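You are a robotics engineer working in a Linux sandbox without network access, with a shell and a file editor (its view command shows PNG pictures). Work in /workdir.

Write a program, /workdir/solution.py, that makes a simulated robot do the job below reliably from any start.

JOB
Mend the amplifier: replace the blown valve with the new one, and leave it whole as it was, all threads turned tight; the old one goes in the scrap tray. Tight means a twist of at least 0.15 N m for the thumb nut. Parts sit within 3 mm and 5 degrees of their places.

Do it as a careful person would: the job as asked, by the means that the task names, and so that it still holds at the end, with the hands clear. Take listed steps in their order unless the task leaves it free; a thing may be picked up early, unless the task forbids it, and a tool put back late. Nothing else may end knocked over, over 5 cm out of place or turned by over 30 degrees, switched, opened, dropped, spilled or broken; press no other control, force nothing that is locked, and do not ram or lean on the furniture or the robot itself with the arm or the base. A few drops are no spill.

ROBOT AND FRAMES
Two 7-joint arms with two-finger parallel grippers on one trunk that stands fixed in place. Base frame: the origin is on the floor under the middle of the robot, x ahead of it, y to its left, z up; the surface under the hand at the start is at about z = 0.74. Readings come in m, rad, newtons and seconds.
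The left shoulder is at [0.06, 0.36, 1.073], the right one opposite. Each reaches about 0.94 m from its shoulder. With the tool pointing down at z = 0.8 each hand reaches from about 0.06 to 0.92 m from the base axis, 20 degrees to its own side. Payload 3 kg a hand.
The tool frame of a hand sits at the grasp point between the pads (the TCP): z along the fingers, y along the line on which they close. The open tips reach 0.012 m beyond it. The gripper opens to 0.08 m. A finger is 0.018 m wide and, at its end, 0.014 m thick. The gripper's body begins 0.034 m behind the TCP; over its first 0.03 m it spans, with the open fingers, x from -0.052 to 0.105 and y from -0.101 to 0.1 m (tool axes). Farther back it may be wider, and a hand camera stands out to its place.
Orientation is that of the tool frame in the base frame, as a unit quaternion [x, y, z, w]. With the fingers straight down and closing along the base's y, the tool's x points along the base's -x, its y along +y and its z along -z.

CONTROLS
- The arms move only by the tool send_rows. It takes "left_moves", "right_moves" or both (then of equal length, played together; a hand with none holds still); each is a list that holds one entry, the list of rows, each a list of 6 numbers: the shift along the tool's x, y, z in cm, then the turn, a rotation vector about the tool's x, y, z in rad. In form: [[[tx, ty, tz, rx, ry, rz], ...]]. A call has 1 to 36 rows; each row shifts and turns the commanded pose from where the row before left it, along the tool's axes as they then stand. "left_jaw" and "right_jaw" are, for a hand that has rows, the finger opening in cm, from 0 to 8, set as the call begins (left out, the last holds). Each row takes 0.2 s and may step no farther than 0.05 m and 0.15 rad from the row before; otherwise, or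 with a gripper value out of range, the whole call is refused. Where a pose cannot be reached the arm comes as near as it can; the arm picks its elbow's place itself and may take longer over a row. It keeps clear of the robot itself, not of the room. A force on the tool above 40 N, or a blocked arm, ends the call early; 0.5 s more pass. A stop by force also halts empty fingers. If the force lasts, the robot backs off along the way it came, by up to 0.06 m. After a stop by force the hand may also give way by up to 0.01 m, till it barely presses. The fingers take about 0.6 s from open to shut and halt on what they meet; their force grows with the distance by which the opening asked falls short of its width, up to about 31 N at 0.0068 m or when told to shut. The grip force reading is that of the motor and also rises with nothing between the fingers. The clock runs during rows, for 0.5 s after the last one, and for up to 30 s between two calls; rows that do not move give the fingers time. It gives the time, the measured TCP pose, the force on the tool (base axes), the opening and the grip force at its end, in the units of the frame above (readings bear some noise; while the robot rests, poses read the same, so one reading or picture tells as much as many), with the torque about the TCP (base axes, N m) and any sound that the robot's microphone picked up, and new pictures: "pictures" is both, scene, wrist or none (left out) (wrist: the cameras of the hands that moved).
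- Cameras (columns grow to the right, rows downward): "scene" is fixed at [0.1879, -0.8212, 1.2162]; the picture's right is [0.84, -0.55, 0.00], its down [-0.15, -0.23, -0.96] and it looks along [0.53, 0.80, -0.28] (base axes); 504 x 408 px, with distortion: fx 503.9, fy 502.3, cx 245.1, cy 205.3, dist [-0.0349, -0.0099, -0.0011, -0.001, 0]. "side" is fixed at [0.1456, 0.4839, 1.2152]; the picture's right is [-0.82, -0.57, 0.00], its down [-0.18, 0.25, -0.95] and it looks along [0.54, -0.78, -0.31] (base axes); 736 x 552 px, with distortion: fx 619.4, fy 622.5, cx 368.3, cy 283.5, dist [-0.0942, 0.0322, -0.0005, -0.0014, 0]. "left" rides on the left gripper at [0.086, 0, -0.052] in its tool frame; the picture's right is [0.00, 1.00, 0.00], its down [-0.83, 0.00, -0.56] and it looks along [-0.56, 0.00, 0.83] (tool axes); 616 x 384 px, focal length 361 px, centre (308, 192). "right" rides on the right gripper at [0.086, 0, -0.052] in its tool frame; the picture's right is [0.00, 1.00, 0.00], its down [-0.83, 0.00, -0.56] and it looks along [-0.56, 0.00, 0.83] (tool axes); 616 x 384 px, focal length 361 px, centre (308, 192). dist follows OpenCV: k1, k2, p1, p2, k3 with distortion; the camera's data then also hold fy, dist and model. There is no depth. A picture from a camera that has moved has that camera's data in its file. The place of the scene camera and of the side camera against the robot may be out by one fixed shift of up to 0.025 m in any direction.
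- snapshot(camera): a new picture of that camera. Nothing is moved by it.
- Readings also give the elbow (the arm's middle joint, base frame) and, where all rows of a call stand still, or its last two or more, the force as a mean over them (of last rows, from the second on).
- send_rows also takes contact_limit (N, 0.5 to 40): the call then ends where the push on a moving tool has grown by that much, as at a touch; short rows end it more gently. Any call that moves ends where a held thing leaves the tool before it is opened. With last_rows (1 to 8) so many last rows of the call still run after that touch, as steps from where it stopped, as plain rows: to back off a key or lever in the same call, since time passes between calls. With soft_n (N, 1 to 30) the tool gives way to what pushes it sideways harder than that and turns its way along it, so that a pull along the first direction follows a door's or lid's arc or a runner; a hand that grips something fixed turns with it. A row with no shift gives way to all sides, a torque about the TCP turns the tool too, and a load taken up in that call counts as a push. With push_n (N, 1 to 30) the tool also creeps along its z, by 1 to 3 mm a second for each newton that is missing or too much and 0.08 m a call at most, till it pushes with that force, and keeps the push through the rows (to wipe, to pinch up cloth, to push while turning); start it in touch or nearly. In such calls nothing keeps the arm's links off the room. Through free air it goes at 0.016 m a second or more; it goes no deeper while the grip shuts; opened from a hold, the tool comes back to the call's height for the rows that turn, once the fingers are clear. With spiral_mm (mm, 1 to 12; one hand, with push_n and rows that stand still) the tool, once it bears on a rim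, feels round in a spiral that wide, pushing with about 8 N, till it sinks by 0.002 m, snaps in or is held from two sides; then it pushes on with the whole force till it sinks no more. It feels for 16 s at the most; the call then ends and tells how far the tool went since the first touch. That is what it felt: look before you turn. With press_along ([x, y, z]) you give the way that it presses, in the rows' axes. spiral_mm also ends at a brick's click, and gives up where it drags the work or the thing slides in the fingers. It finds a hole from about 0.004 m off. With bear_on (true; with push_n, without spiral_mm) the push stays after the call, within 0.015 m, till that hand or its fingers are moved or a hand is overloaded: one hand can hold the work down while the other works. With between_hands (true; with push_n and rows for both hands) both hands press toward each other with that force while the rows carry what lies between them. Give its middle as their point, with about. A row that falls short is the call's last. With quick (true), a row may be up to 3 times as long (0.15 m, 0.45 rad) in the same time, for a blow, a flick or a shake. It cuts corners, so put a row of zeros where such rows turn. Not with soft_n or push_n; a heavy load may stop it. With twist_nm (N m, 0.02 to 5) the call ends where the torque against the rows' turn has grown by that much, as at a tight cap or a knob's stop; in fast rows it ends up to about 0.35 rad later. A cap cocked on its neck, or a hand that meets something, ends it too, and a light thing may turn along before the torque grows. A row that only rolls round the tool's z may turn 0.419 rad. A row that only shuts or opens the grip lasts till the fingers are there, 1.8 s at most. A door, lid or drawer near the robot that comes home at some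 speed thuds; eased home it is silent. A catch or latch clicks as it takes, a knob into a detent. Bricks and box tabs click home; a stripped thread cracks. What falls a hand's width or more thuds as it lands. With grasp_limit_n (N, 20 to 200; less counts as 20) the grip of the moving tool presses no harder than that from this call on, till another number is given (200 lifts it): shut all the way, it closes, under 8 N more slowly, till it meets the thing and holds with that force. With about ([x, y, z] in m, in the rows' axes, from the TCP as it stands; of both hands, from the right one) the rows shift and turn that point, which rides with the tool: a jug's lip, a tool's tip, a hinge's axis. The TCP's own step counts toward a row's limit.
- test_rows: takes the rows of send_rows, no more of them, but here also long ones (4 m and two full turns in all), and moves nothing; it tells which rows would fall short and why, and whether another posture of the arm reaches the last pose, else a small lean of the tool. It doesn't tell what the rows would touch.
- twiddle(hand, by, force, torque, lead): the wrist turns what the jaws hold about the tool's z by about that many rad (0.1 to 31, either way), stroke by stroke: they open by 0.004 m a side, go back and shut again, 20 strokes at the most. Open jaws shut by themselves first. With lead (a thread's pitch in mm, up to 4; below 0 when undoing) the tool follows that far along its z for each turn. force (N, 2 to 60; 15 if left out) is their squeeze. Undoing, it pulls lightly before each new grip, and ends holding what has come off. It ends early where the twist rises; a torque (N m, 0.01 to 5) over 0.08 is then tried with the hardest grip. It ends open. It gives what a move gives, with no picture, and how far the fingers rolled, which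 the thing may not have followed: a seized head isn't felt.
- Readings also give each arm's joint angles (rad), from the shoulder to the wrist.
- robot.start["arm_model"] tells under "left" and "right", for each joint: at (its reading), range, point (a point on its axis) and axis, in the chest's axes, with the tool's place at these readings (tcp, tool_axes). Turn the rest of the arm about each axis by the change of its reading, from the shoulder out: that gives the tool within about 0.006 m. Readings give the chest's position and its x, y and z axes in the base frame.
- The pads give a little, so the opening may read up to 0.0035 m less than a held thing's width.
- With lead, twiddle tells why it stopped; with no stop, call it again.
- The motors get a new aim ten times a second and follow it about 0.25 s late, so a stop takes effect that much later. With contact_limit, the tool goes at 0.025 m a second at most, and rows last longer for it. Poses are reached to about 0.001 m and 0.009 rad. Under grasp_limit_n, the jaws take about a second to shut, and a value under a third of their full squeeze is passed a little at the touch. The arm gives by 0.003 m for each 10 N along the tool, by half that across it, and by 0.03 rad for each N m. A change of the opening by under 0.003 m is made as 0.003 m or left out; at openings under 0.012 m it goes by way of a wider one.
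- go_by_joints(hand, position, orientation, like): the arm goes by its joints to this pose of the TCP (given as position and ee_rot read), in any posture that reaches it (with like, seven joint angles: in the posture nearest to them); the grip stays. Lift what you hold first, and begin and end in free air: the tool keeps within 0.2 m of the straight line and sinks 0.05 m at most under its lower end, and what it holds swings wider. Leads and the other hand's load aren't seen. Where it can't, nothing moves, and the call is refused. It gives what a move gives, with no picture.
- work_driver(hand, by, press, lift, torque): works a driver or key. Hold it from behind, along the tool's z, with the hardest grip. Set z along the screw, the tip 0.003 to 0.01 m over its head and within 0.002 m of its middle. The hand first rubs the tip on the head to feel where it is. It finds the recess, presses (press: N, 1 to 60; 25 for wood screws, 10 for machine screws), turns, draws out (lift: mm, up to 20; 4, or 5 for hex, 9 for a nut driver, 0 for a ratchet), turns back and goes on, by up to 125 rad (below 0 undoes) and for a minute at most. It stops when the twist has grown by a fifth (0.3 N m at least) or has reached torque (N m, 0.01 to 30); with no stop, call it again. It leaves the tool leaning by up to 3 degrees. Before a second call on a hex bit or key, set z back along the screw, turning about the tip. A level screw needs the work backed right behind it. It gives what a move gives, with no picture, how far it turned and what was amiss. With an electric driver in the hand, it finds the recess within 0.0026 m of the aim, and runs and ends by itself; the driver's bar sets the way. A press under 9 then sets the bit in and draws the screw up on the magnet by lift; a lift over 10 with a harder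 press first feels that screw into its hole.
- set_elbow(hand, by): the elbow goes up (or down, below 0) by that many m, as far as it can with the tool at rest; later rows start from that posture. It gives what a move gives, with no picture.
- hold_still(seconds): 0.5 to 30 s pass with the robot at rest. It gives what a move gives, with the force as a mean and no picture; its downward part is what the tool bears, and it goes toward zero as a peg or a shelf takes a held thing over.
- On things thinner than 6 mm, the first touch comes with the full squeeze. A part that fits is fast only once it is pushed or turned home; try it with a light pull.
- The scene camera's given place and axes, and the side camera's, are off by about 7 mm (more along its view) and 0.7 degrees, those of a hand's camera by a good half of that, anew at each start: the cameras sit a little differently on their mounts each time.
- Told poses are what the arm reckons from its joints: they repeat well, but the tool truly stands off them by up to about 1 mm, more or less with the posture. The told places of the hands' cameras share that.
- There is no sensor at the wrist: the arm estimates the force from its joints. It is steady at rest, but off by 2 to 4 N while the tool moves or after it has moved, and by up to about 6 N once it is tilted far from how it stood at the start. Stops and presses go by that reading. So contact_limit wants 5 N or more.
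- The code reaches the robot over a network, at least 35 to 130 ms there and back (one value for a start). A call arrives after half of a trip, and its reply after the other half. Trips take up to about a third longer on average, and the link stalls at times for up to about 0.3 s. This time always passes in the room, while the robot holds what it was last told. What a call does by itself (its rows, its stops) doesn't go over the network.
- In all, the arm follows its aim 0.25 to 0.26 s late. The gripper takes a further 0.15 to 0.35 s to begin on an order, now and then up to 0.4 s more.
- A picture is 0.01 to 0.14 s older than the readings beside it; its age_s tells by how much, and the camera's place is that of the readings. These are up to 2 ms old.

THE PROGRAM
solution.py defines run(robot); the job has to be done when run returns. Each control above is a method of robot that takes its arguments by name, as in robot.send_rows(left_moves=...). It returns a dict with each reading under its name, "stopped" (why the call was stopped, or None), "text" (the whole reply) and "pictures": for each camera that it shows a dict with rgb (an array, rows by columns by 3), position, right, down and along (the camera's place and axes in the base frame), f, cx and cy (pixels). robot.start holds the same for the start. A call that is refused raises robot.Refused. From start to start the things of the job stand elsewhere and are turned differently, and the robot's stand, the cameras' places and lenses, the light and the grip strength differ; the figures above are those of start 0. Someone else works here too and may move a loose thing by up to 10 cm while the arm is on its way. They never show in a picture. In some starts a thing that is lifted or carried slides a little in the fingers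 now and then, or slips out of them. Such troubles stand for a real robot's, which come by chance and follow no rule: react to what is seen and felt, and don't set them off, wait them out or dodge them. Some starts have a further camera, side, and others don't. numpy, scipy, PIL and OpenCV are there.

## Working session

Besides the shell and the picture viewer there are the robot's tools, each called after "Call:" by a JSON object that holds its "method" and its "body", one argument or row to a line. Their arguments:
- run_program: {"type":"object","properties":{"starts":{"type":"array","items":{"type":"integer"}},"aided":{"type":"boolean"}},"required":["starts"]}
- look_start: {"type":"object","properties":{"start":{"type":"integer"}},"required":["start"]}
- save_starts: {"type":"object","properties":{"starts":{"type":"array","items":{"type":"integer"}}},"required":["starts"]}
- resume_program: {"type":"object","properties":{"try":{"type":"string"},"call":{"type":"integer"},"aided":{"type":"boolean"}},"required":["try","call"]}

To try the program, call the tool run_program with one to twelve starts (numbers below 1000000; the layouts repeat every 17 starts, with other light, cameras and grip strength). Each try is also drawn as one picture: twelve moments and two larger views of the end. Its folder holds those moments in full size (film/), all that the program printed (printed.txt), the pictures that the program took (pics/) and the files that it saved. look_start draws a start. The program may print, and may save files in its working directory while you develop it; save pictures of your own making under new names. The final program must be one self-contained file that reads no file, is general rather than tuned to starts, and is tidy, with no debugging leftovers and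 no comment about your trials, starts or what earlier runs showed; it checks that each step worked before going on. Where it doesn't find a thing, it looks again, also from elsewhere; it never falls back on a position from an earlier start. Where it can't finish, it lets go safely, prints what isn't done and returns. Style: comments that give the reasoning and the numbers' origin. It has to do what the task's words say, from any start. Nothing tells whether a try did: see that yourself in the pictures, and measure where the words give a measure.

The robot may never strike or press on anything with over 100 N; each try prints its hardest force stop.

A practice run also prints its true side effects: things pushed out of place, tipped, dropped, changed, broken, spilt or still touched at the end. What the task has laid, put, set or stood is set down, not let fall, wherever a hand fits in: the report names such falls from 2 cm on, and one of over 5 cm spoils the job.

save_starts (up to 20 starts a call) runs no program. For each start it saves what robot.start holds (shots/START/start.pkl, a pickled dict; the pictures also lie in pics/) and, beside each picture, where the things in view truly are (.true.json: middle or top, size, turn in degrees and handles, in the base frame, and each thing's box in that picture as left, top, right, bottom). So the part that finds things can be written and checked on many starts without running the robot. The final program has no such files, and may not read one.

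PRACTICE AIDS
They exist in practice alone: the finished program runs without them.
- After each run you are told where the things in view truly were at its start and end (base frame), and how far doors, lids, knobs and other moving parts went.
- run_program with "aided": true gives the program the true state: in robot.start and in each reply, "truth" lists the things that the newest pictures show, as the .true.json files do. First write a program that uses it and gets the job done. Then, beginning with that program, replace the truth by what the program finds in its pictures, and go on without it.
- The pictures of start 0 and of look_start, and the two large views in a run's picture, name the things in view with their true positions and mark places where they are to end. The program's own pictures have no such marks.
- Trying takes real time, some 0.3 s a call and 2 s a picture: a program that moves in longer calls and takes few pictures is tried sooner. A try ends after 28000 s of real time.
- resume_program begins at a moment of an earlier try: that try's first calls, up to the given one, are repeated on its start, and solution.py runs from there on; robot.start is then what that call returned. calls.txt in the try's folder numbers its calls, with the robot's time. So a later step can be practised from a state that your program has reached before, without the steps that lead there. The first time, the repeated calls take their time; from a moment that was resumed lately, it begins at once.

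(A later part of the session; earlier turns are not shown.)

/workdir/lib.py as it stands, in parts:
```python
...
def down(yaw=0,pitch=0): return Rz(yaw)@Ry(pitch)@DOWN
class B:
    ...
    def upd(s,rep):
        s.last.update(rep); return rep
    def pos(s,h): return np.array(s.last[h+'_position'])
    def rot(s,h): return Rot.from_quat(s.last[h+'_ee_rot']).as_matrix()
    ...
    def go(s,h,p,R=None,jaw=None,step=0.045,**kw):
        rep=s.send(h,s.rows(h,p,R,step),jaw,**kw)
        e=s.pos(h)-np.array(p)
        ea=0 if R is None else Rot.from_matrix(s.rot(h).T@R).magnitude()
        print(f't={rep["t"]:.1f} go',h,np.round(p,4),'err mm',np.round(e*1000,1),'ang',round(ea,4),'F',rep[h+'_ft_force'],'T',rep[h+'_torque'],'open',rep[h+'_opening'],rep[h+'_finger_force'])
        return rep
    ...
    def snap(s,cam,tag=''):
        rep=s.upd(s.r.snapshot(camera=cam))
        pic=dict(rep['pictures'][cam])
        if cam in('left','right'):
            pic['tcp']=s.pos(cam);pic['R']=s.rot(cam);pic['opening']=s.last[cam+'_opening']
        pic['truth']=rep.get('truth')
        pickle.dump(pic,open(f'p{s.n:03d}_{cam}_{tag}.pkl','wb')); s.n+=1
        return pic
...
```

Call:
{"method": "run_program", "body": {
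  "starts": [0],
  "aided": true
}}

```text
start 0: the program ran to its end; ended at 16 s after 15 calls; force stops 0; side effects: none; picture: runs/002_start0/film.png
truly, at the start (base frame, m): valve retainer middle [0.706, -0.195, 0.884], turned -90.0 degrees; valve cage middle [0.706, -0.195, 0.864], turned -90.0 degrees; valve middle [0.706, -0.15, 0.837], turned -90.0 degrees; valve middle [0.554, -0.271, 0.794], turned -101.0 degrees; thumb nut middle [0.706, -0.195, 0.895], turned -90.0 degrees; thumb nut middle [0.706, -0.094, 0.922], turned -90.0 degrees; thumb nut middle [0.706, -0.296, 0.922], turned -90.0 degrees; blown valve middle [0.706, -0.24, 0.837], turned -90.0 degrees; scrap top [0.565, -0.108, 0.744], turned -78.0 degrees; valve holder middle [0.554, -0.271, 0.751], turned -101.0 degrees; diffuser block middle [0.591, -0.483, 0.781], turned -96.0 degrees; diffuser block middle [0.515, -0.485, 0.757], turned -90.0 degrees; scrap tray middle [0.565, -0.108, 0.757], turned -78.0 degrees; diffuser block middle [0.667, -0.483, 0.781], turned -91.0 degrees; diffuser block middle [0.515, -0.56, 0.757], turned -84.0 degrees; diffuser block middle [0.588, -0.56, 0.769], turned -87.0 degrees
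truly, at the end (base frame, m): valve retainer middle [0.706, -0.195, 0.884], turned -90.0 degrees; valve cage middle [0.706, -0.195, 0.864], turned -90.0 degrees; valve middle [0.706, -0.15, 0.837], turned -90.0 degrees; valve middle [0.554, -0.271, 0.794], turned -101.0 degrees; thumb nut middle [0.706, -0.195, 0.895], turned -90.0 degrees; thumb nut middle [0.706, -0.094, 0.922], turned -90.0 degrees; thumb nut middle [0.706, -0.296, 0.922], turned -90.0 degrees; blown valve middle [0.706, -0.24, 0.837], turned -90.0 degrees; scrap top [0.565, -0.108, 0.744], turned -78.0 degrees; valve holder middle [0.554, -0.271, 0.751], turned -101.0 degrees; valve amplifier middle [0.743, -0.195, 0.832], turned -90.0 degrees; scrap tray middle [0.565, -0.108, 0.757], turned -78.0 degrees; diffuser block middle [0.591, -0.483, 0.781], turned -96.0 degrees; diffuser block middle [0.667, -0.483, 0.781], turned -91.0 degrees; diffuser block middle [0.515, -0.485, 0.757], turned -90.0 degrees; diffuser block middle [0.743, -0.48, 0.793], turned -95.0 degrees
0.038, 0.034], 'yaw': -90.0, 'tilt': 0, 'foot_top_z': [0.74, 0.774]}, {'name': 'scrap tray', 'centre': [0.565, -0.108, 0.757], 'size': [0.11, 0.13, 0.035], 'yaw': -78.0, 'tilt': 0, 'foot_top_z': [0.74, 0.775]}, {'name': 'diffuser block', 'centre': [0.667, -0.483, 0.781], 'size': [0.038, 0.038, 0.082], 'yaw': -91.0, 'tilt': 0, 'foot_top_z': [0.74, 0.822]}, {'name': 'diffuser block', 'centre': [0.515, -0.56, 0.757], 'size': [0.038, 0.038, 0.034], 'yaw': -84.0, 'tilt': 0, 'foot_top_z': [0.74, 0.774]}, {'name': 'diffuser block', 'centre': [0.588, -0.56, 0.769], 'size': [0.038, 0.038, 0.058], 'yaw': -87.0, 'tilt': 0, 'foot_top_z': [0.74, 0.798]}]
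t=1.8 go left [0.35 0.3  1.15] err mm [-0.2 -0.1 -0.6] ang 0.0066 F [-0.8, -1.2, 1.0] T [0.27, -0.16, 0.07] open 0.0801 0.1
t=3.8 go right [ 0.719  -0.195   1.0327] err mm [0.2 0.2 0.5] ang 0.008 F [-1.3, -1.0, 0.1] T [-0.07, 0.02, -0.04] open 0.0801 0.0
t: 3.8
left_position: [0.3491, 0.3001, 1.1504]
left_ee_rot: [0.0, 1.0, 0.001, 0.001]
left_ft_force: [-0.1, 0.9, 0.8]
left_torque: [0.07, -0.05, 0.13]
left_opening: 0.0801
left_finger_force: 0.0
left_joint angles: [0.49, -0.88, -0.211, 2.597, -0.166, 1.414, 0.38]
left_elbow: [-0.1008, 0.4659, 1.3371]
right_position: [0.7192, -0.1948, 1.0332]
right_ee_rot: [0.003, 0.989, -0.001, 0.147]
right_ft_force: [-1.3, -1.0, 0.1]
right_torque: [-0.07, 0.02, -0.04]
right_opening: 0.0801
right_finger_force: 0.0
right_joint angles: [0.099, 0.304, 0.171, 1.855, -0.197, 0.71, 0.393]
right_elbow: [0.23, -0.329, 1.3499]
right joints allow a turn about the tool's z of: [1.745, -4.363]
chest position: [-0.0004, 0.0, 1.0731]
chest axes: [[1.0, 0.0, 0.0003], [0.0, 1.0, 0.0], [-0.0003, 0.0, 1.0]]
t=5.2 go right [ 0.6682 -0.195   1.0498] err mm [-0.6 -0.8 -0.3] ang 0.0102 F [0.5, -2.5, -0.7] T [0.19, -0.04, 0.22] open 0.0801 0.0
t=6.5 go right [ 0.7132 -0.296   0.9837] err mm [1.  0.  1.1] ang 0.0066 F [0.1, -0.6, -0.4] T [-0.02, 0.0, 0.12] open 0.0801 0.0
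t=8.2 go right [ 0.7482 -0.195   1.0785] err mm [-10.9 -30.6 -30.1] ang 0.1892 F [0.7, -1.8, -1.8] T [0.26, 0.1, -0.15] open 0.0801 0.1
t=11.0 go right [ 0.5274 -0.271   0.9133] err mm [-1.4  0.3  0.8] ang 0.0063 F [1.6, -0.6, 0.7] T [0.11, -0.01, -0.06] open 0.0801 0.0
t=13.0 go right [ 0.4942 -0.271   0.8776] err mm [-0.5 -0.8  0.8] ang 0.0069 F [-1.2, -0.2, 0.6] T [0.02, -0.06, 0.15] open 0.0801 0.0
t=16.0 go right [ 0.5899 -0.271   0.9024] err mm [ 0.3  0.8 -1.1] ang 0.0073 F [1.5, -1.6, -0.2] T [-0.09, -0.1, -0.07] open 0.0801 0.1
taken
```

```bash
cd /workdir; ls -R runs/002_start0 | head -60; head -c 300 runs/002_start0/printed.txt; cat runs/002_start0/calls.txt; cat > sheet.py <<'E'
import sys,glob,pickle,cv2,numpy as np
def sheet(files,out,cols=2,sc=1.5):
    ims=[]
    for f in files:
        im=pickle.load(open(f,'rb'))['rgb'][:,:,::-1] if f.endswith('pkl') else cv2.imread(f)
        im=cv2.resize(im,(int(616*sc),int(384*sc)),interpolation=cv2.INTER_CUBIC if sc>1 else cv2.INTER_AREA).copy()
        cv2.putText(im,f.split('/',1)[-1][-40:],(5,15),0,0.5,(0,255,0),1)
        ims.append(im)
    while len(ims)%cols: ims.append(np.zeros_like(ims[0]))
    cv2.imwrite(out,np.vstack([np.hstack(ims[i:i+cols]) for i in range(0,len(ims),cols)]))
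if __name__=='__main__':
    sheet(sys.argv[3:],'v/o.png',int(sys.argv[1]),float(sys.argv[2]))
E
```

```text
runs/002_start0:
calls.txt
film
film.png
p000_right_sheet.pkl
p001_right_v0.pkl
p002_right_v1.pkl
p003_right_v2.pkl
p004_right_v3.pkl
p005_right_v4.pkl
p006_right_v5.pkl
pics
printed.txt
solution.py

runs/002_start0/film:
00_0s.png
01_0s.png
02_5s.png
03_5s.png
04_5s.png
05_11s.png
06_11s.png
07_16s.png
08_16s.png
09_16s.png
10_16s.png
11_16s.png

runs/002_start0/pics:
000_left.json
000_left.png
000_right.json
000_right.png
000_scene.json
000_scene.png
000_side.json
000_side.png
003_right.json
003_right.png
006_right.json
006_right.png
008_right.json
008_right.png
010_right.json
010_right.png
013_right.json
013_right.png
015_right.json
015_right.png
018_right.json
018_right.png
/workdir/runs/002_start0 [{'name': 'valve retainer', 'centre': [0.706, -0.195, 0.884], 'size': [0.132, 0.034, 0.008], 'yaw': -90.0, 'tilt': 0, 'foot_top_z': [0.88, 0.888]}, {'name': 'valve cage', 'centre': [0.706, -0.195, 0.864], 'size': [0.236, 0.066, 0.149], 'yaw': -90.0, 'tilt': 0, 'foot_top_z': 1 1.8 s send_rows
2 3.8 s send_rows
3 3.9 s snapshot
4 5.2 s send_rows
5 5.3 s snapshot
6 6.5 s send_rows
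7 6.5 s snapshot
8 8.2 s send_rows
9 8.4 s snapshot
10 11.0 s send_rows
11 11.0 s snapshot
12 13.0 s send_rows
13 13.1 s snapshot
14 16.0 s send_rows
15 16.1 s snapshot
```

```bash
cd /workdir; python3 sheet.py 2 1.5 runs/002_start0/p00[1-6]*.pkl; python3 -c "
import pickle,cv2
im=pickle.load(open('runs/002_start0/p000_right_sheet.pkl','rb'))['rgb'][::-1,::-1,::-1]
cv2.imwrite('v/a.png',cv2.resize(im,None,fx=2.5,fy=2.5,interpolation=cv2.INTER_CUBIC))"
```

```text
(no output)
```

View /workdir/v/o.png

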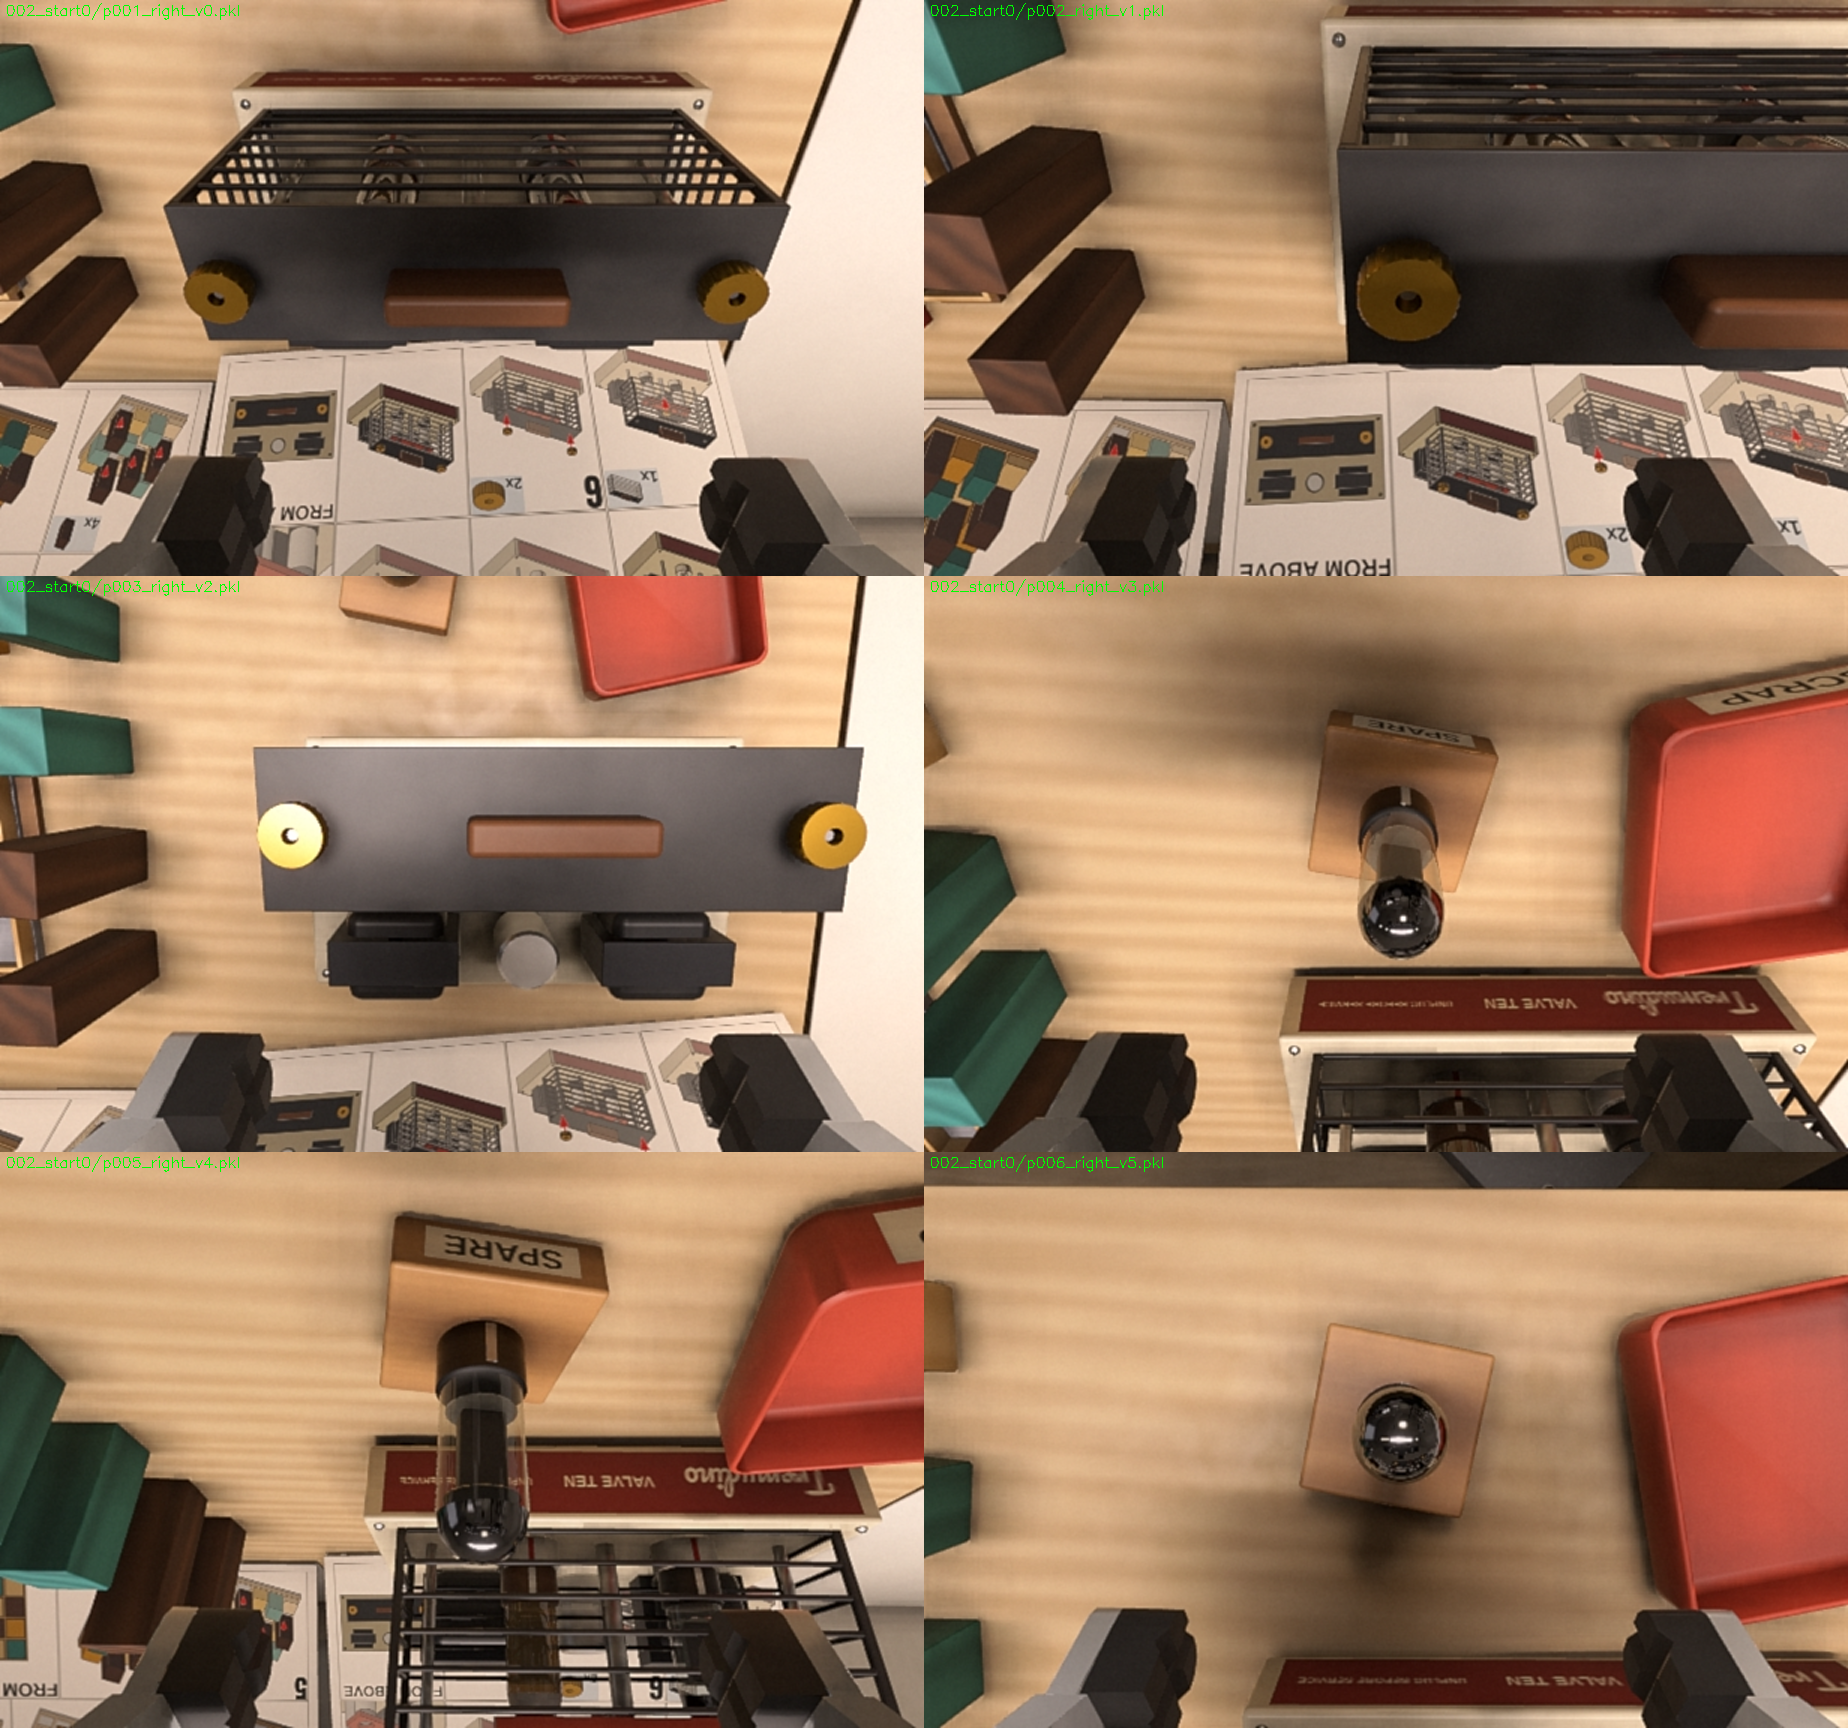

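View /workdir/v/a.png

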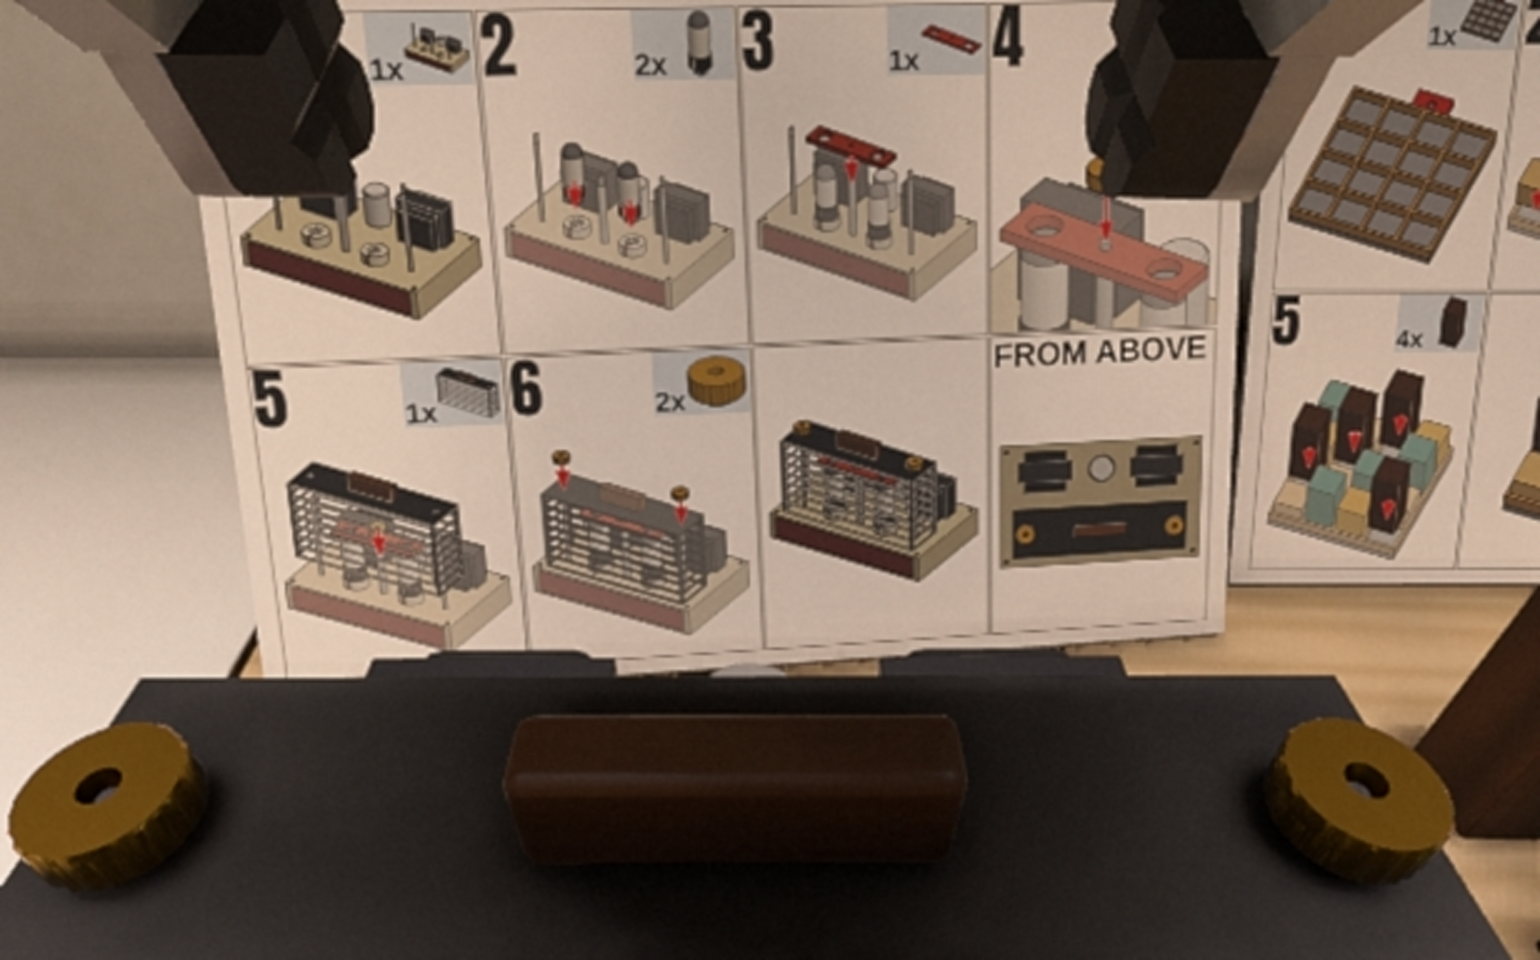

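```bash
cd /workdir; cat >> lib.py <<'E'
def T(rep,name):
    return [t for t in (rep.get('truth') or []) if t['name']==name]
def show(rep,*names):
    for t in rep.get('truth') or []:
        if t['name'] in names: print('    ',t['name'],t.get('centre'),t.get('yaw'),t.get('tilt'),t.get('foot_top_z'))
def extra(rep):
    return ' | '.join(l for l in rep['text'].split('\n') if not l.startswith(('left_','right_','chest','t:')))
def tw(b,h,**kw):
    rep=b.upd(b.r.twiddle(hand=h,**kw))
    print(f't={rep["t"]:.1f} twiddle',kw,'->',extra(rep),'pos',rep[h+'_position'],'yaw',round(yaw_of(b.rot(h)),3),'open',rep[h+'_opening'],rep[h+'_finger_force'],'F',rep[h+'_ft_force'],'T',rep[h+'_torque'],'stopped',rep['stopped'],[k for k in rep if not k.startswith(('left_','right_','chest'))])
    return rep
def yaw_of(R): return math.atan2(-R[1,0],-R[0,0])
E
cat > solution.py <<'E'
import sys,os
sys.path.insert(0,'/workdir')
from lib import *
def run(robot):
    b=B(robot)
    h='right'
    cx,cy=0.706,-0.195
    b.go('left',[0.35,0.3,1.15],down())
    p=np.array([cx,cy-0.101,0.929])
    b.go(h,p+[0,0,0.04],down(),jaw=0.045)
    b.go(h,p+[0,0,0.04],down())
    b.snap(h,'above')
    b.go(h,p,down(),step=0.01)
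    b.go(h,p,down())
    b.snap(h,'at')
    for i in range(4):
        rep=tw(b,h,by=-6.28,force=30,lead=-1.0)
        show(b.snap(h,'tw'),'thumb nut')
        if rep[h+'_finger_force']>5: break
    b.go(h,b.pos(h)+[0,0,0.03])
    show(b.snap(h,'up'),'thumb nut')
E
```

```text
(no output)
```

Call:
{"method": "run_program", "body": {
  "starts": [0],
  "aided": true
}}

```text
start 0: the program ran to its end; ended at 131 s after 17 calls; force stops 0; side effects: none; picture: runs/003_start0/film.png
truly, at the start (base frame, m): valve retainer middle [0.706, -0.195, 0.884], turned -90.0 degrees; valve cage middle [0.706, -0.195, 0.864], turned -90.0 degrees; valve middle [0.706, -0.15, 0.837], turned -90.0 degrees; valve middle [0.554, -0.271, 0.794], turned -101.0 degrees; thumb nut middle [0.706, -0.195, 0.895], turned -90.0 degrees; thumb nut middle [0.706, -0.094, 0.922], turned -90.0 degrees; thumb nut middle [0.706, -0.296, 0.922], turned -90.0 degrees; blown valve middle [0.706, -0.24, 0.837], turned -90.0 degrees; scrap top [0.565, -0.108, 0.744], turned -78.0 degrees; valve holder middle [0.554, -0.271, 0.751], turned -101.0 degrees; diffuser block middle [0.591, -0.483, 0.781], turned -96.0 degrees; diffuser block middle [0.515, -0.485, 0.757], turned -90.0 degrees; scrap tray middle [0.565, -0.108, 0.757], turned -78.0 degrees; diffuser block middle [0.667, -0.483, 0.781], turned -91.0 degrees; diffuser block middle [0.515, -0.56, 0.757], turned -84.0 degrees; diffuser block middle [0.588, -0.56, 0.769], turned -87.0 degrees
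truly, at the end (base frame, m): valve retainer middle [0.706, -0.195, 0.884], turned -90.0 degrees; valve cage middle [0.706, -0.195, 0.864], turned -90.0 degrees; valve middle [0.706, -0.15, 0.837], turned -90.0 degrees; valve middle [0.554, -0.271, 0.794], turned -101.0 degrees; thumb nut middle [0.706, -0.195, 0.895], turned -90.0 degrees; thumb nut middle [0.706, -0.094, 0.922], turned -90.0 degrees; thumb nut middle [0.706, -0.296, 0.926], turned -92.0 degrees; blown valve middle [0.706, -0.24, 0.837], turned -90.0 degrees; scrap top [0.565, -0.108, 0.744], turned -78.0 degrees; valve amplifier middle [0.743, -0.195, 0.832], turned -90.0 degrees; diffuser block middle [0.743, -0.48, 0.793], turned -95.0 degrees; valve holder middle [0.554, -0.271, 0.751], turned -101.0 degrees; diffuser block middle [0.667, -0.483, 0.781], turned -91.0 degrees; diffuser block middle [0.819, -0.48, 0.793], turned -92.0 degrees; diffuser block middle [0.591, -0.483, 0.781], turned -96.0 degrees; amplifier leaflet middle [0.977, -0.192, 0.873], turned -85.0 degrees
 ang 0.002 F [-0.1, -0.7, -1.3] T [-0.07, 0.17, 0.02] open 0.0451 0.2
t=6.2 go right [ 0.706 -0.296  0.929] err mm [ 0.4  0.3 -0.1] ang 0.008 F [-0.2, -2.5, 0.1] T [0.19, -0.07, 0.17] open 0.0451 0.0
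t=7.0 go right [ 0.706 -0.296  0.929] err mm [-0.2 -0.4  0. ] ang 0.0028 F [-0.5, -2.3, 0.0] T [0.29, -0.08, 0.24] open 0.0451 0.1
t=31.8 twiddle {'by': -6.28, 'force': 30, 'lead': -1.0} -> fingers rolled: -6.283 | strokes: 3 pos [0.706, -0.2957, 0.9297] yaw 3.14 open 0.0381 0.0 F [-0.7, -1.0, 1.2] T [0.05, -0.16, 0.0] stopped None ['stopped', 'text', 't', 'fingers rolled', 'strokes', 'truth', 'pictures']
     thumb nut [0.706, -0.195, 0.895] -90.0 0 [0.888, 0.902]
     thumb nut [0.706, -0.094, 0.922] -90.0 0 [0.915, 0.929]
     thumb nut [0.706, -0.296, 0.923] -91.0 0 [0.916, 0.93]
t=64.5 twiddle {'by': -6.28, 'force': 30, 'lead': -1.0} -> fingers rolled: -6.283 | strokes: 3 pos [0.7056, -0.2955, 0.931] yaw -3.14 open 0.0381 0.0 F [0.0, -2.1, 0.5] T [0.11, 0.01, -0.03] stopped None ['stopped', 'text', 't', 'fingers rolled', 'strokes', 'truth', 'pictures']
     thumb nut [0.706, -0.195, 0.895] -90.0 0 [0.888, 0.902]
     thumb nut [0.706, -0.094, 0.922] -90.0 0 [0.915, 0.929]
     thumb nut [0.706, -0.296, 0.924] -91.0 0 [0.917, 0.931]
t=97.1 twiddle {'by': -6.28, 'force': 30, 'lead': -1.0} -> fingers rolled: -6.283 | strokes: 3 pos [0.7057, -0.2953, 0.9317] yaw 3.134 open 0.0381 0.1 F [-0.2, -1.9, -0.6] T [0.02, -0.13, -0.03] stopped None ['stopped', 'text', 't', 'fingers rolled', 'strokes', 'truth', 'pictures']
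     thumb nut [0.706, -0.195, 0.895] -90.0 0 [0.888, 0.902]
     thumb nut [0.706, -0.094, 0.922] -90.0 0 [0.915, 0.929]
     thumb nut [0.706, -0.296, 0.925] -92.0 0 [0.918, 0.932]
t=129.7 twiddle {'by': -6.28, 'force': 30, 'lead': -1.0} -> fingers rolled: -6.283 | strokes: 3 pos [0.7058, -0.2954, 0.9325] yaw 3.132 open 0.0383 0.0 F [-1.0, -1.5, -0.4] T [0.04, -0.22, 0.02] stopped None ['stopped', 'text', 't', 'fingers rolled', 'strokes', 'truth', 'pictures']
     thumb nut [0.706, -0.195, 0.895] -90.0 0 [0.888, 0.902]
     thumb nut [0.706, -0.094, 0.922] -90.0 0 [0.915, 0.929]
     thumb nut [0.706, -0.296, 0.926] -92.0 0 [0.919, 0.933]
t=130.6 go right [ 0.7058 -0.2954  0.9625] err mm [ 0.3 -0.2 -0.7] ang 0 F [-0.5, -1.1, -0.2] T [0.04, -0.06, 0.22] open 0.0383 0.1
     thumb nut [0.706, -0.195, 0.895] -90.0 0 [0.888, 0.902]
     thumb nut [0.706, -0.094, 0.922] -90.0 0 [0.915, 0.929]
     thumb nut [0.706, -0.296, 0.926] -92.0 0 [0.919, 0.933]
```

```bash
cd /workdir; cat runs/003_start0/calls.txt | tr '\n' ';'; python3 sheet.py 2 1.2 runs/003_start0/p00[0126]*.pkl
```

```text
1 1.8 s send_rows;2 3.8 s send_rows;3 4.5 s send_rows;4 4.6 s snapshot;5 6.2 s send_rows;6 7.0 s send_rows;7 7.0 s snapshot;8 31.8 s twiddle;9 31.8 s snapshot;10 64.5 s twiddle;11 64.5 s snapshot;12 97.1 s twiddle;13 97.2 s snapshot;14 129.7 s twiddle;15 129.8 s snapshot;16 130.6 s send_rows;17 130.7 s snapshot;
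```

View /workdir/v/o.png

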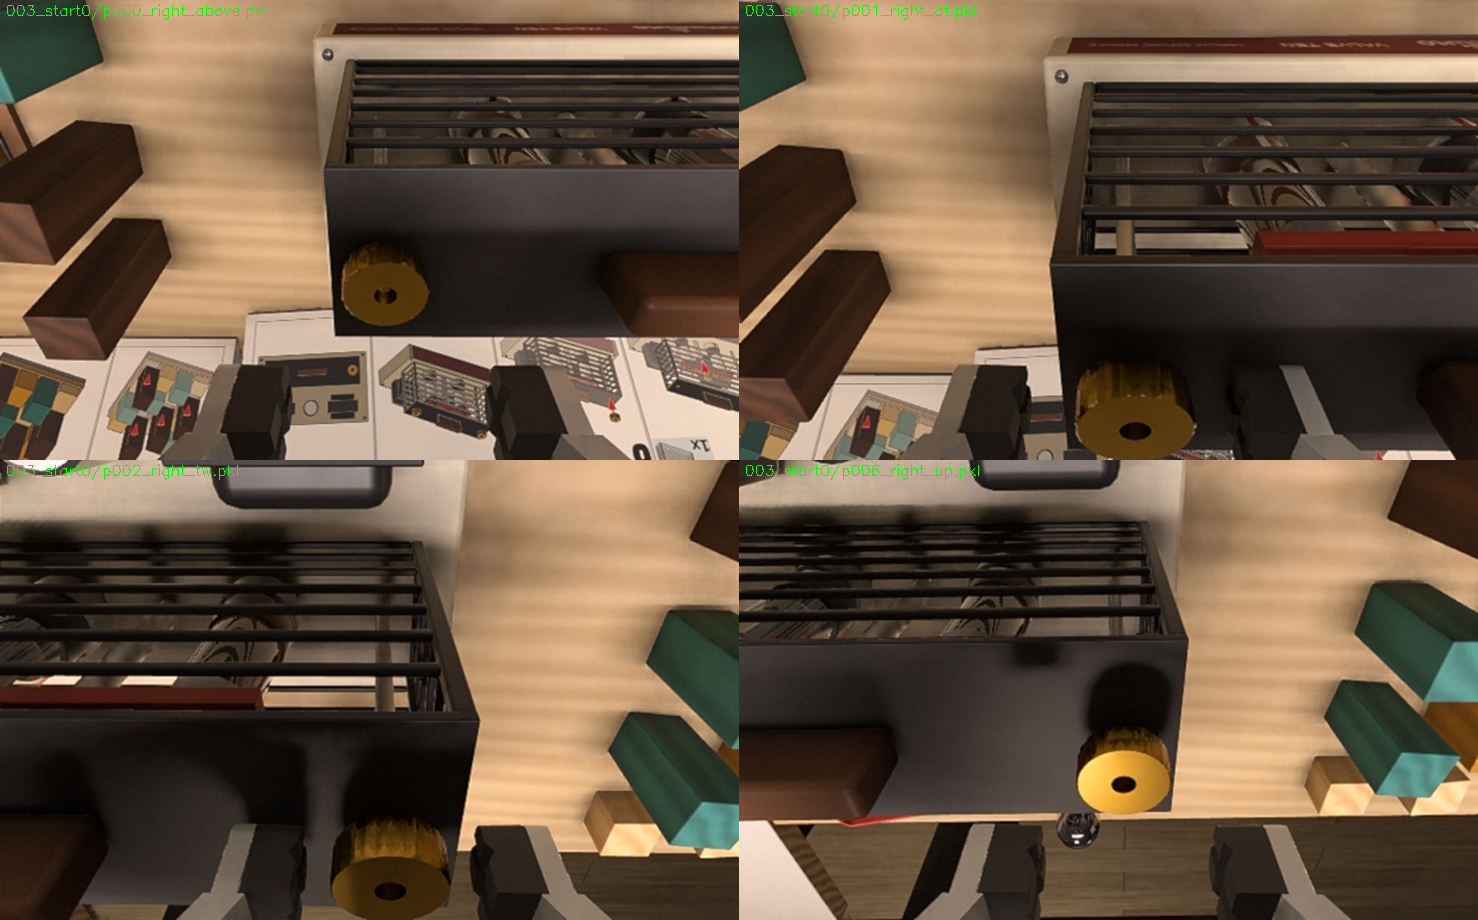

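```bash
cd /workdir; cat > solution.py <<'E'
import sys,os
sys.path.insert(0,'/workdir')
from lib import *
def run(robot):
    b=B(robot)
    h='right'
    print(b.last.keys())
    cx,cy=0.706,-0.195
    for i in range(2):
        rep=tw(b,h,by=-31,force=30,lead=-1.0)
        print(rep['text'])
        show(b.snap(h,'tw'),'thumb nut')
        if rep[h+'_finger_force']>5: break
    b.go(h,b.pos(h)+[0,0,0.03])
    show(b.snap(h,'up'),'thumb nut')
E
```

```text
(no output)
```

Call:
{"method": "resume_program", "body": {
  "try": "runs/003_start0",
  "call": 14,
  "aided": true
}}

```text
start 0: the program ran to its end; ended at 189 s after 4 calls; force stops 0; side effects: wj amp nut is still touched; picture: runs/004_start0/film.png
truly, at the start (base frame, m): valve retainer middle [0.706, -0.195, 0.884], turned -90.0 degrees; valve cage middle [0.706, -0.195, 0.864], turned -90.0 degrees; valve middle [0.706, -0.15, 0.837], turned -90.0 degrees; valve middle [0.554, -0.271, 0.794], turned -101.0 degrees; thumb nut middle [0.706, -0.195, 0.895], turned -90.0 degrees; thumb nut middle [0.706, -0.094, 0.922], turned -90.0 degrees; thumb nut middle [0.706, -0.296, 0.922], turned -90.0 degrees; blown valve middle [0.706, -0.24, 0.837], turned -90.0 degrees; scrap top [0.565, -0.108, 0.744], turned -78.0 degrees; valve holder middle [0.554, -0.271, 0.751], turned -101.0 degrees; diffuser block middle [0.591, -0.483, 0.781], turned -96.0 degrees; diffuser block middle [0.515, -0.485, 0.757], turned -90.0 degrees; scrap tray middle [0.565, -0.108, 0.757], turned -78.0 degrees; diffuser block middle [0.667, -0.483, 0.781], turned -91.0 degrees; diffuser block middle [0.515, -0.56, 0.757], turned -84.0 degrees; diffuser block middle [0.588, -0.56, 0.769], turned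 -87.0 degrees
truly, at the end (base frame, m): valve retainer middle [0.706, -0.195, 0.884], turned -90.0 degrees; valve cage middle [0.706, -0.195, 0.864], turned -90.0 degrees; valve middle [0.706, -0.15, 0.837], turned -90.0 degrees; valve middle [0.554, -0.271, 0.794], turned -101.0 degrees; thumb nut middle [0.706, -0.195, 0.895], turned -90.0 degrees; thumb nut middle [0.706, -0.094, 0.922], turned -90.0 degrees; thumb nut middle [0.706, -0.296, 0.962], turned -53.0 degrees; blown valve middle [0.706, -0.24, 0.837], turned -90.0 degrees; scrap top [0.565, -0.108, 0.744], turned -78.0 degrees; valve amplifier middle [0.743, -0.195, 0.832], turned -90.0 degrees; diffuser block middle [0.743, -0.48, 0.793], turned -95.0 degrees; valve holder middle [0.554, -0.271, 0.751], turned -101.0 degrees; diffuser block middle [0.667, -0.483, 0.781], turned -91.0 degrees; diffuser block middle [0.819, -0.48, 0.793], turned -92.0 degrees; diffuser block middle [0.591, -0.483, 0.781], turned -96.0 degrees; amplifier leaflet middle [0.977, -0.192, 0.873], turned -85.0 degrees
dict_keys(['stopped', 'text', 't', 'left_position', 'left_ee_rot', 'left_ft_force', 'left_mean force', 'left_torque', 'left_opening', 'left_finger_force', 'left_joint angles', 'left_elbow', 'right_position', 'right_ee_rot', 'right_ft_force', 'right_mean force', 'right_torque', 'right_opening', 'right_finger_force', 'right_joint angles', 'right_elbow', 'chest position', 'chest axes', 'fingers rolled', 'strokes', 'truth', 'pictures', 'arm_model'])
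t=187.7 twiddle {'by': -31, 'force': 30, 'lead': -1.0} -> fingers rolled: -13.265 | strokes: 5 | stopped: it has come off its thread and is still held pos [0.7065, -0.2952, 0.9397] yaw -2.45 open 0.0242 30.7 F [0.1, -2.7, -2.1] T [0.18, -0.06, 0.03] stopped it has come off its thread and is still held ['stopped', 'text', 't', 'fingers rolled', 'strokes', 'truth', 'pictures']
t: 187.7
left_position: [0.3496, 0.2999, 1.1503]
left_ee_rot: [0.0, 1.0, 0.0, 0.0]
left_ft_force: [-0.7, 1.2, -0.9]
left_torque: [-0.07, -0.07, 0.03]
left_opening: 0.0801
left_finger_force: 0.1
left_joint angles: [0.478, -0.876, -0.201, 2.597, -0.157, 1.414, 0.372]
left_elbow: [-0.1018, 0.4629, 1.3371]
right_position: [0.7065, -0.2952, 0.9397]
right_ee_rot: [0.941, 0.339, 0.002, 0.007]
right_ft_force: [0.1, -2.7, -2.1]
right_torque: [0.18, -0.06, 0.03]
right_opening: 0.0242
right_finger_force: 30.7
right_joint angles: [-0.469, 0.538, 0.649, 1.794, -0.408, 0.937, -3.477]
right_elbow: [0.2772, -0.414, 1.311]
chest position: [-0.0001, 0.0, 1.0731]
chest axes: [[1.0, 0.0, 0.0], [0.0, 1.0, 0.0], [0.0, 0.0, 1.0]]
fingers rolled: -13.265
strokes: 5
stopped: it has come off its thread and is still held
     thumb nut [0.706, -0.195, 0.895] -90.0 0 [0.888, 0.902]
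     thumb nut [0.706, -0.094, 0.922] -90.0 0 [0.915, 0.929]
     thumb nut [0.706, -0.296, 0.932] -53.0 0 [0.925, 0.939]
t=188.6 go right [ 0.7065 -0.2952  0.9697] err mm [ 0.1 -1.  -0.2] ang 0 F [0.3, -1.1, -0.5] T [0.12, 0.1, 0.0] open 0.0242 31.0
     thumb nut [0.706, -0.195, 0.895] -90.0 0 [0.888, 0.902]
     thumb nut [0.706, -0.094, 0.922] -90.0 0 [0.915, 0.929]
     thumb nut [0.706, -0.297, 0.962] -53.0 0 [0.955, 0.969]
```

```bash
cd /workdir; cat > geo.py <<'E'
import numpy as np, cv2
def proj(pic,P):
    P=np.asarray(P,float)-np.array(pic['position'])
    z=P@np.array(pic['along']); x=P@np.array(pic['right'])/z; y=P@np.array(pic['down'])/z
    if 'dist' in pic:
        k1,k2,p1,p2,k3=pic['dist']; r2=np.minimum(x*x+y*y,2); q=1+k1*r2+k2*r2**2
        x,y=x*q+2*p1*x*y+p2*(r2+2*x*x),y*q+p1*(r2+2*y*y)+2*p2*x*y
    u=pic['cx']+pic['f']*x; v=pic['cy']+pic.get('fy',pic['f'])*y
    return np.stack([np.where(z>0,u,-1e3),v],-1)
def ortho(pic,z,x0,x1,y0,y1,res):
    xs=np.arange(x1,x0,-res); ys=np.arange(y1,y0,-res)
    X,Y=np.meshgrid(xs,ys,indexing='ij')
    uv=proj(pic,np.stack([X,Y,np.full_like(X,z)],-1)).astype(np.float32)
    return cv2.remap(pic['rgb'],uv[...,0],uv[...,1],cv2.INTER_CUBIC)
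E
python3 -c "
import pickle,cv2,numpy as np
from geo import *
ims=[]
for s in [0,1,3,7,9,13]:
  d=pickle.load(open(f'shots/{s}/start.pkl','rb'))
  row=[]
  for c in ['left','right']:
    im=ortho(d['pictures'][c],0.74,0.3,1.0,-0.7,0.8,0.0025)[:,:,::-1].copy()
    for x in np.arange(0.4,1.0,0.1): cv2.putText(im,f'{x:.1f}-',(0,int((1-x)/0.0025)+3),0,0.35,(0,255,0))
    for y in np.arange(-0.6,0.8,0.2): cv2.putText(im,f'|{y:.1f}',(int((0.8-y)/0.0025),10),0,0.35,(0,255,0))
    row.append(im)
  ims.append(np.hstack(row))
cv2.imwrite('v/o.png',np.vstack(ims))
"
```

```text
(no output)
```

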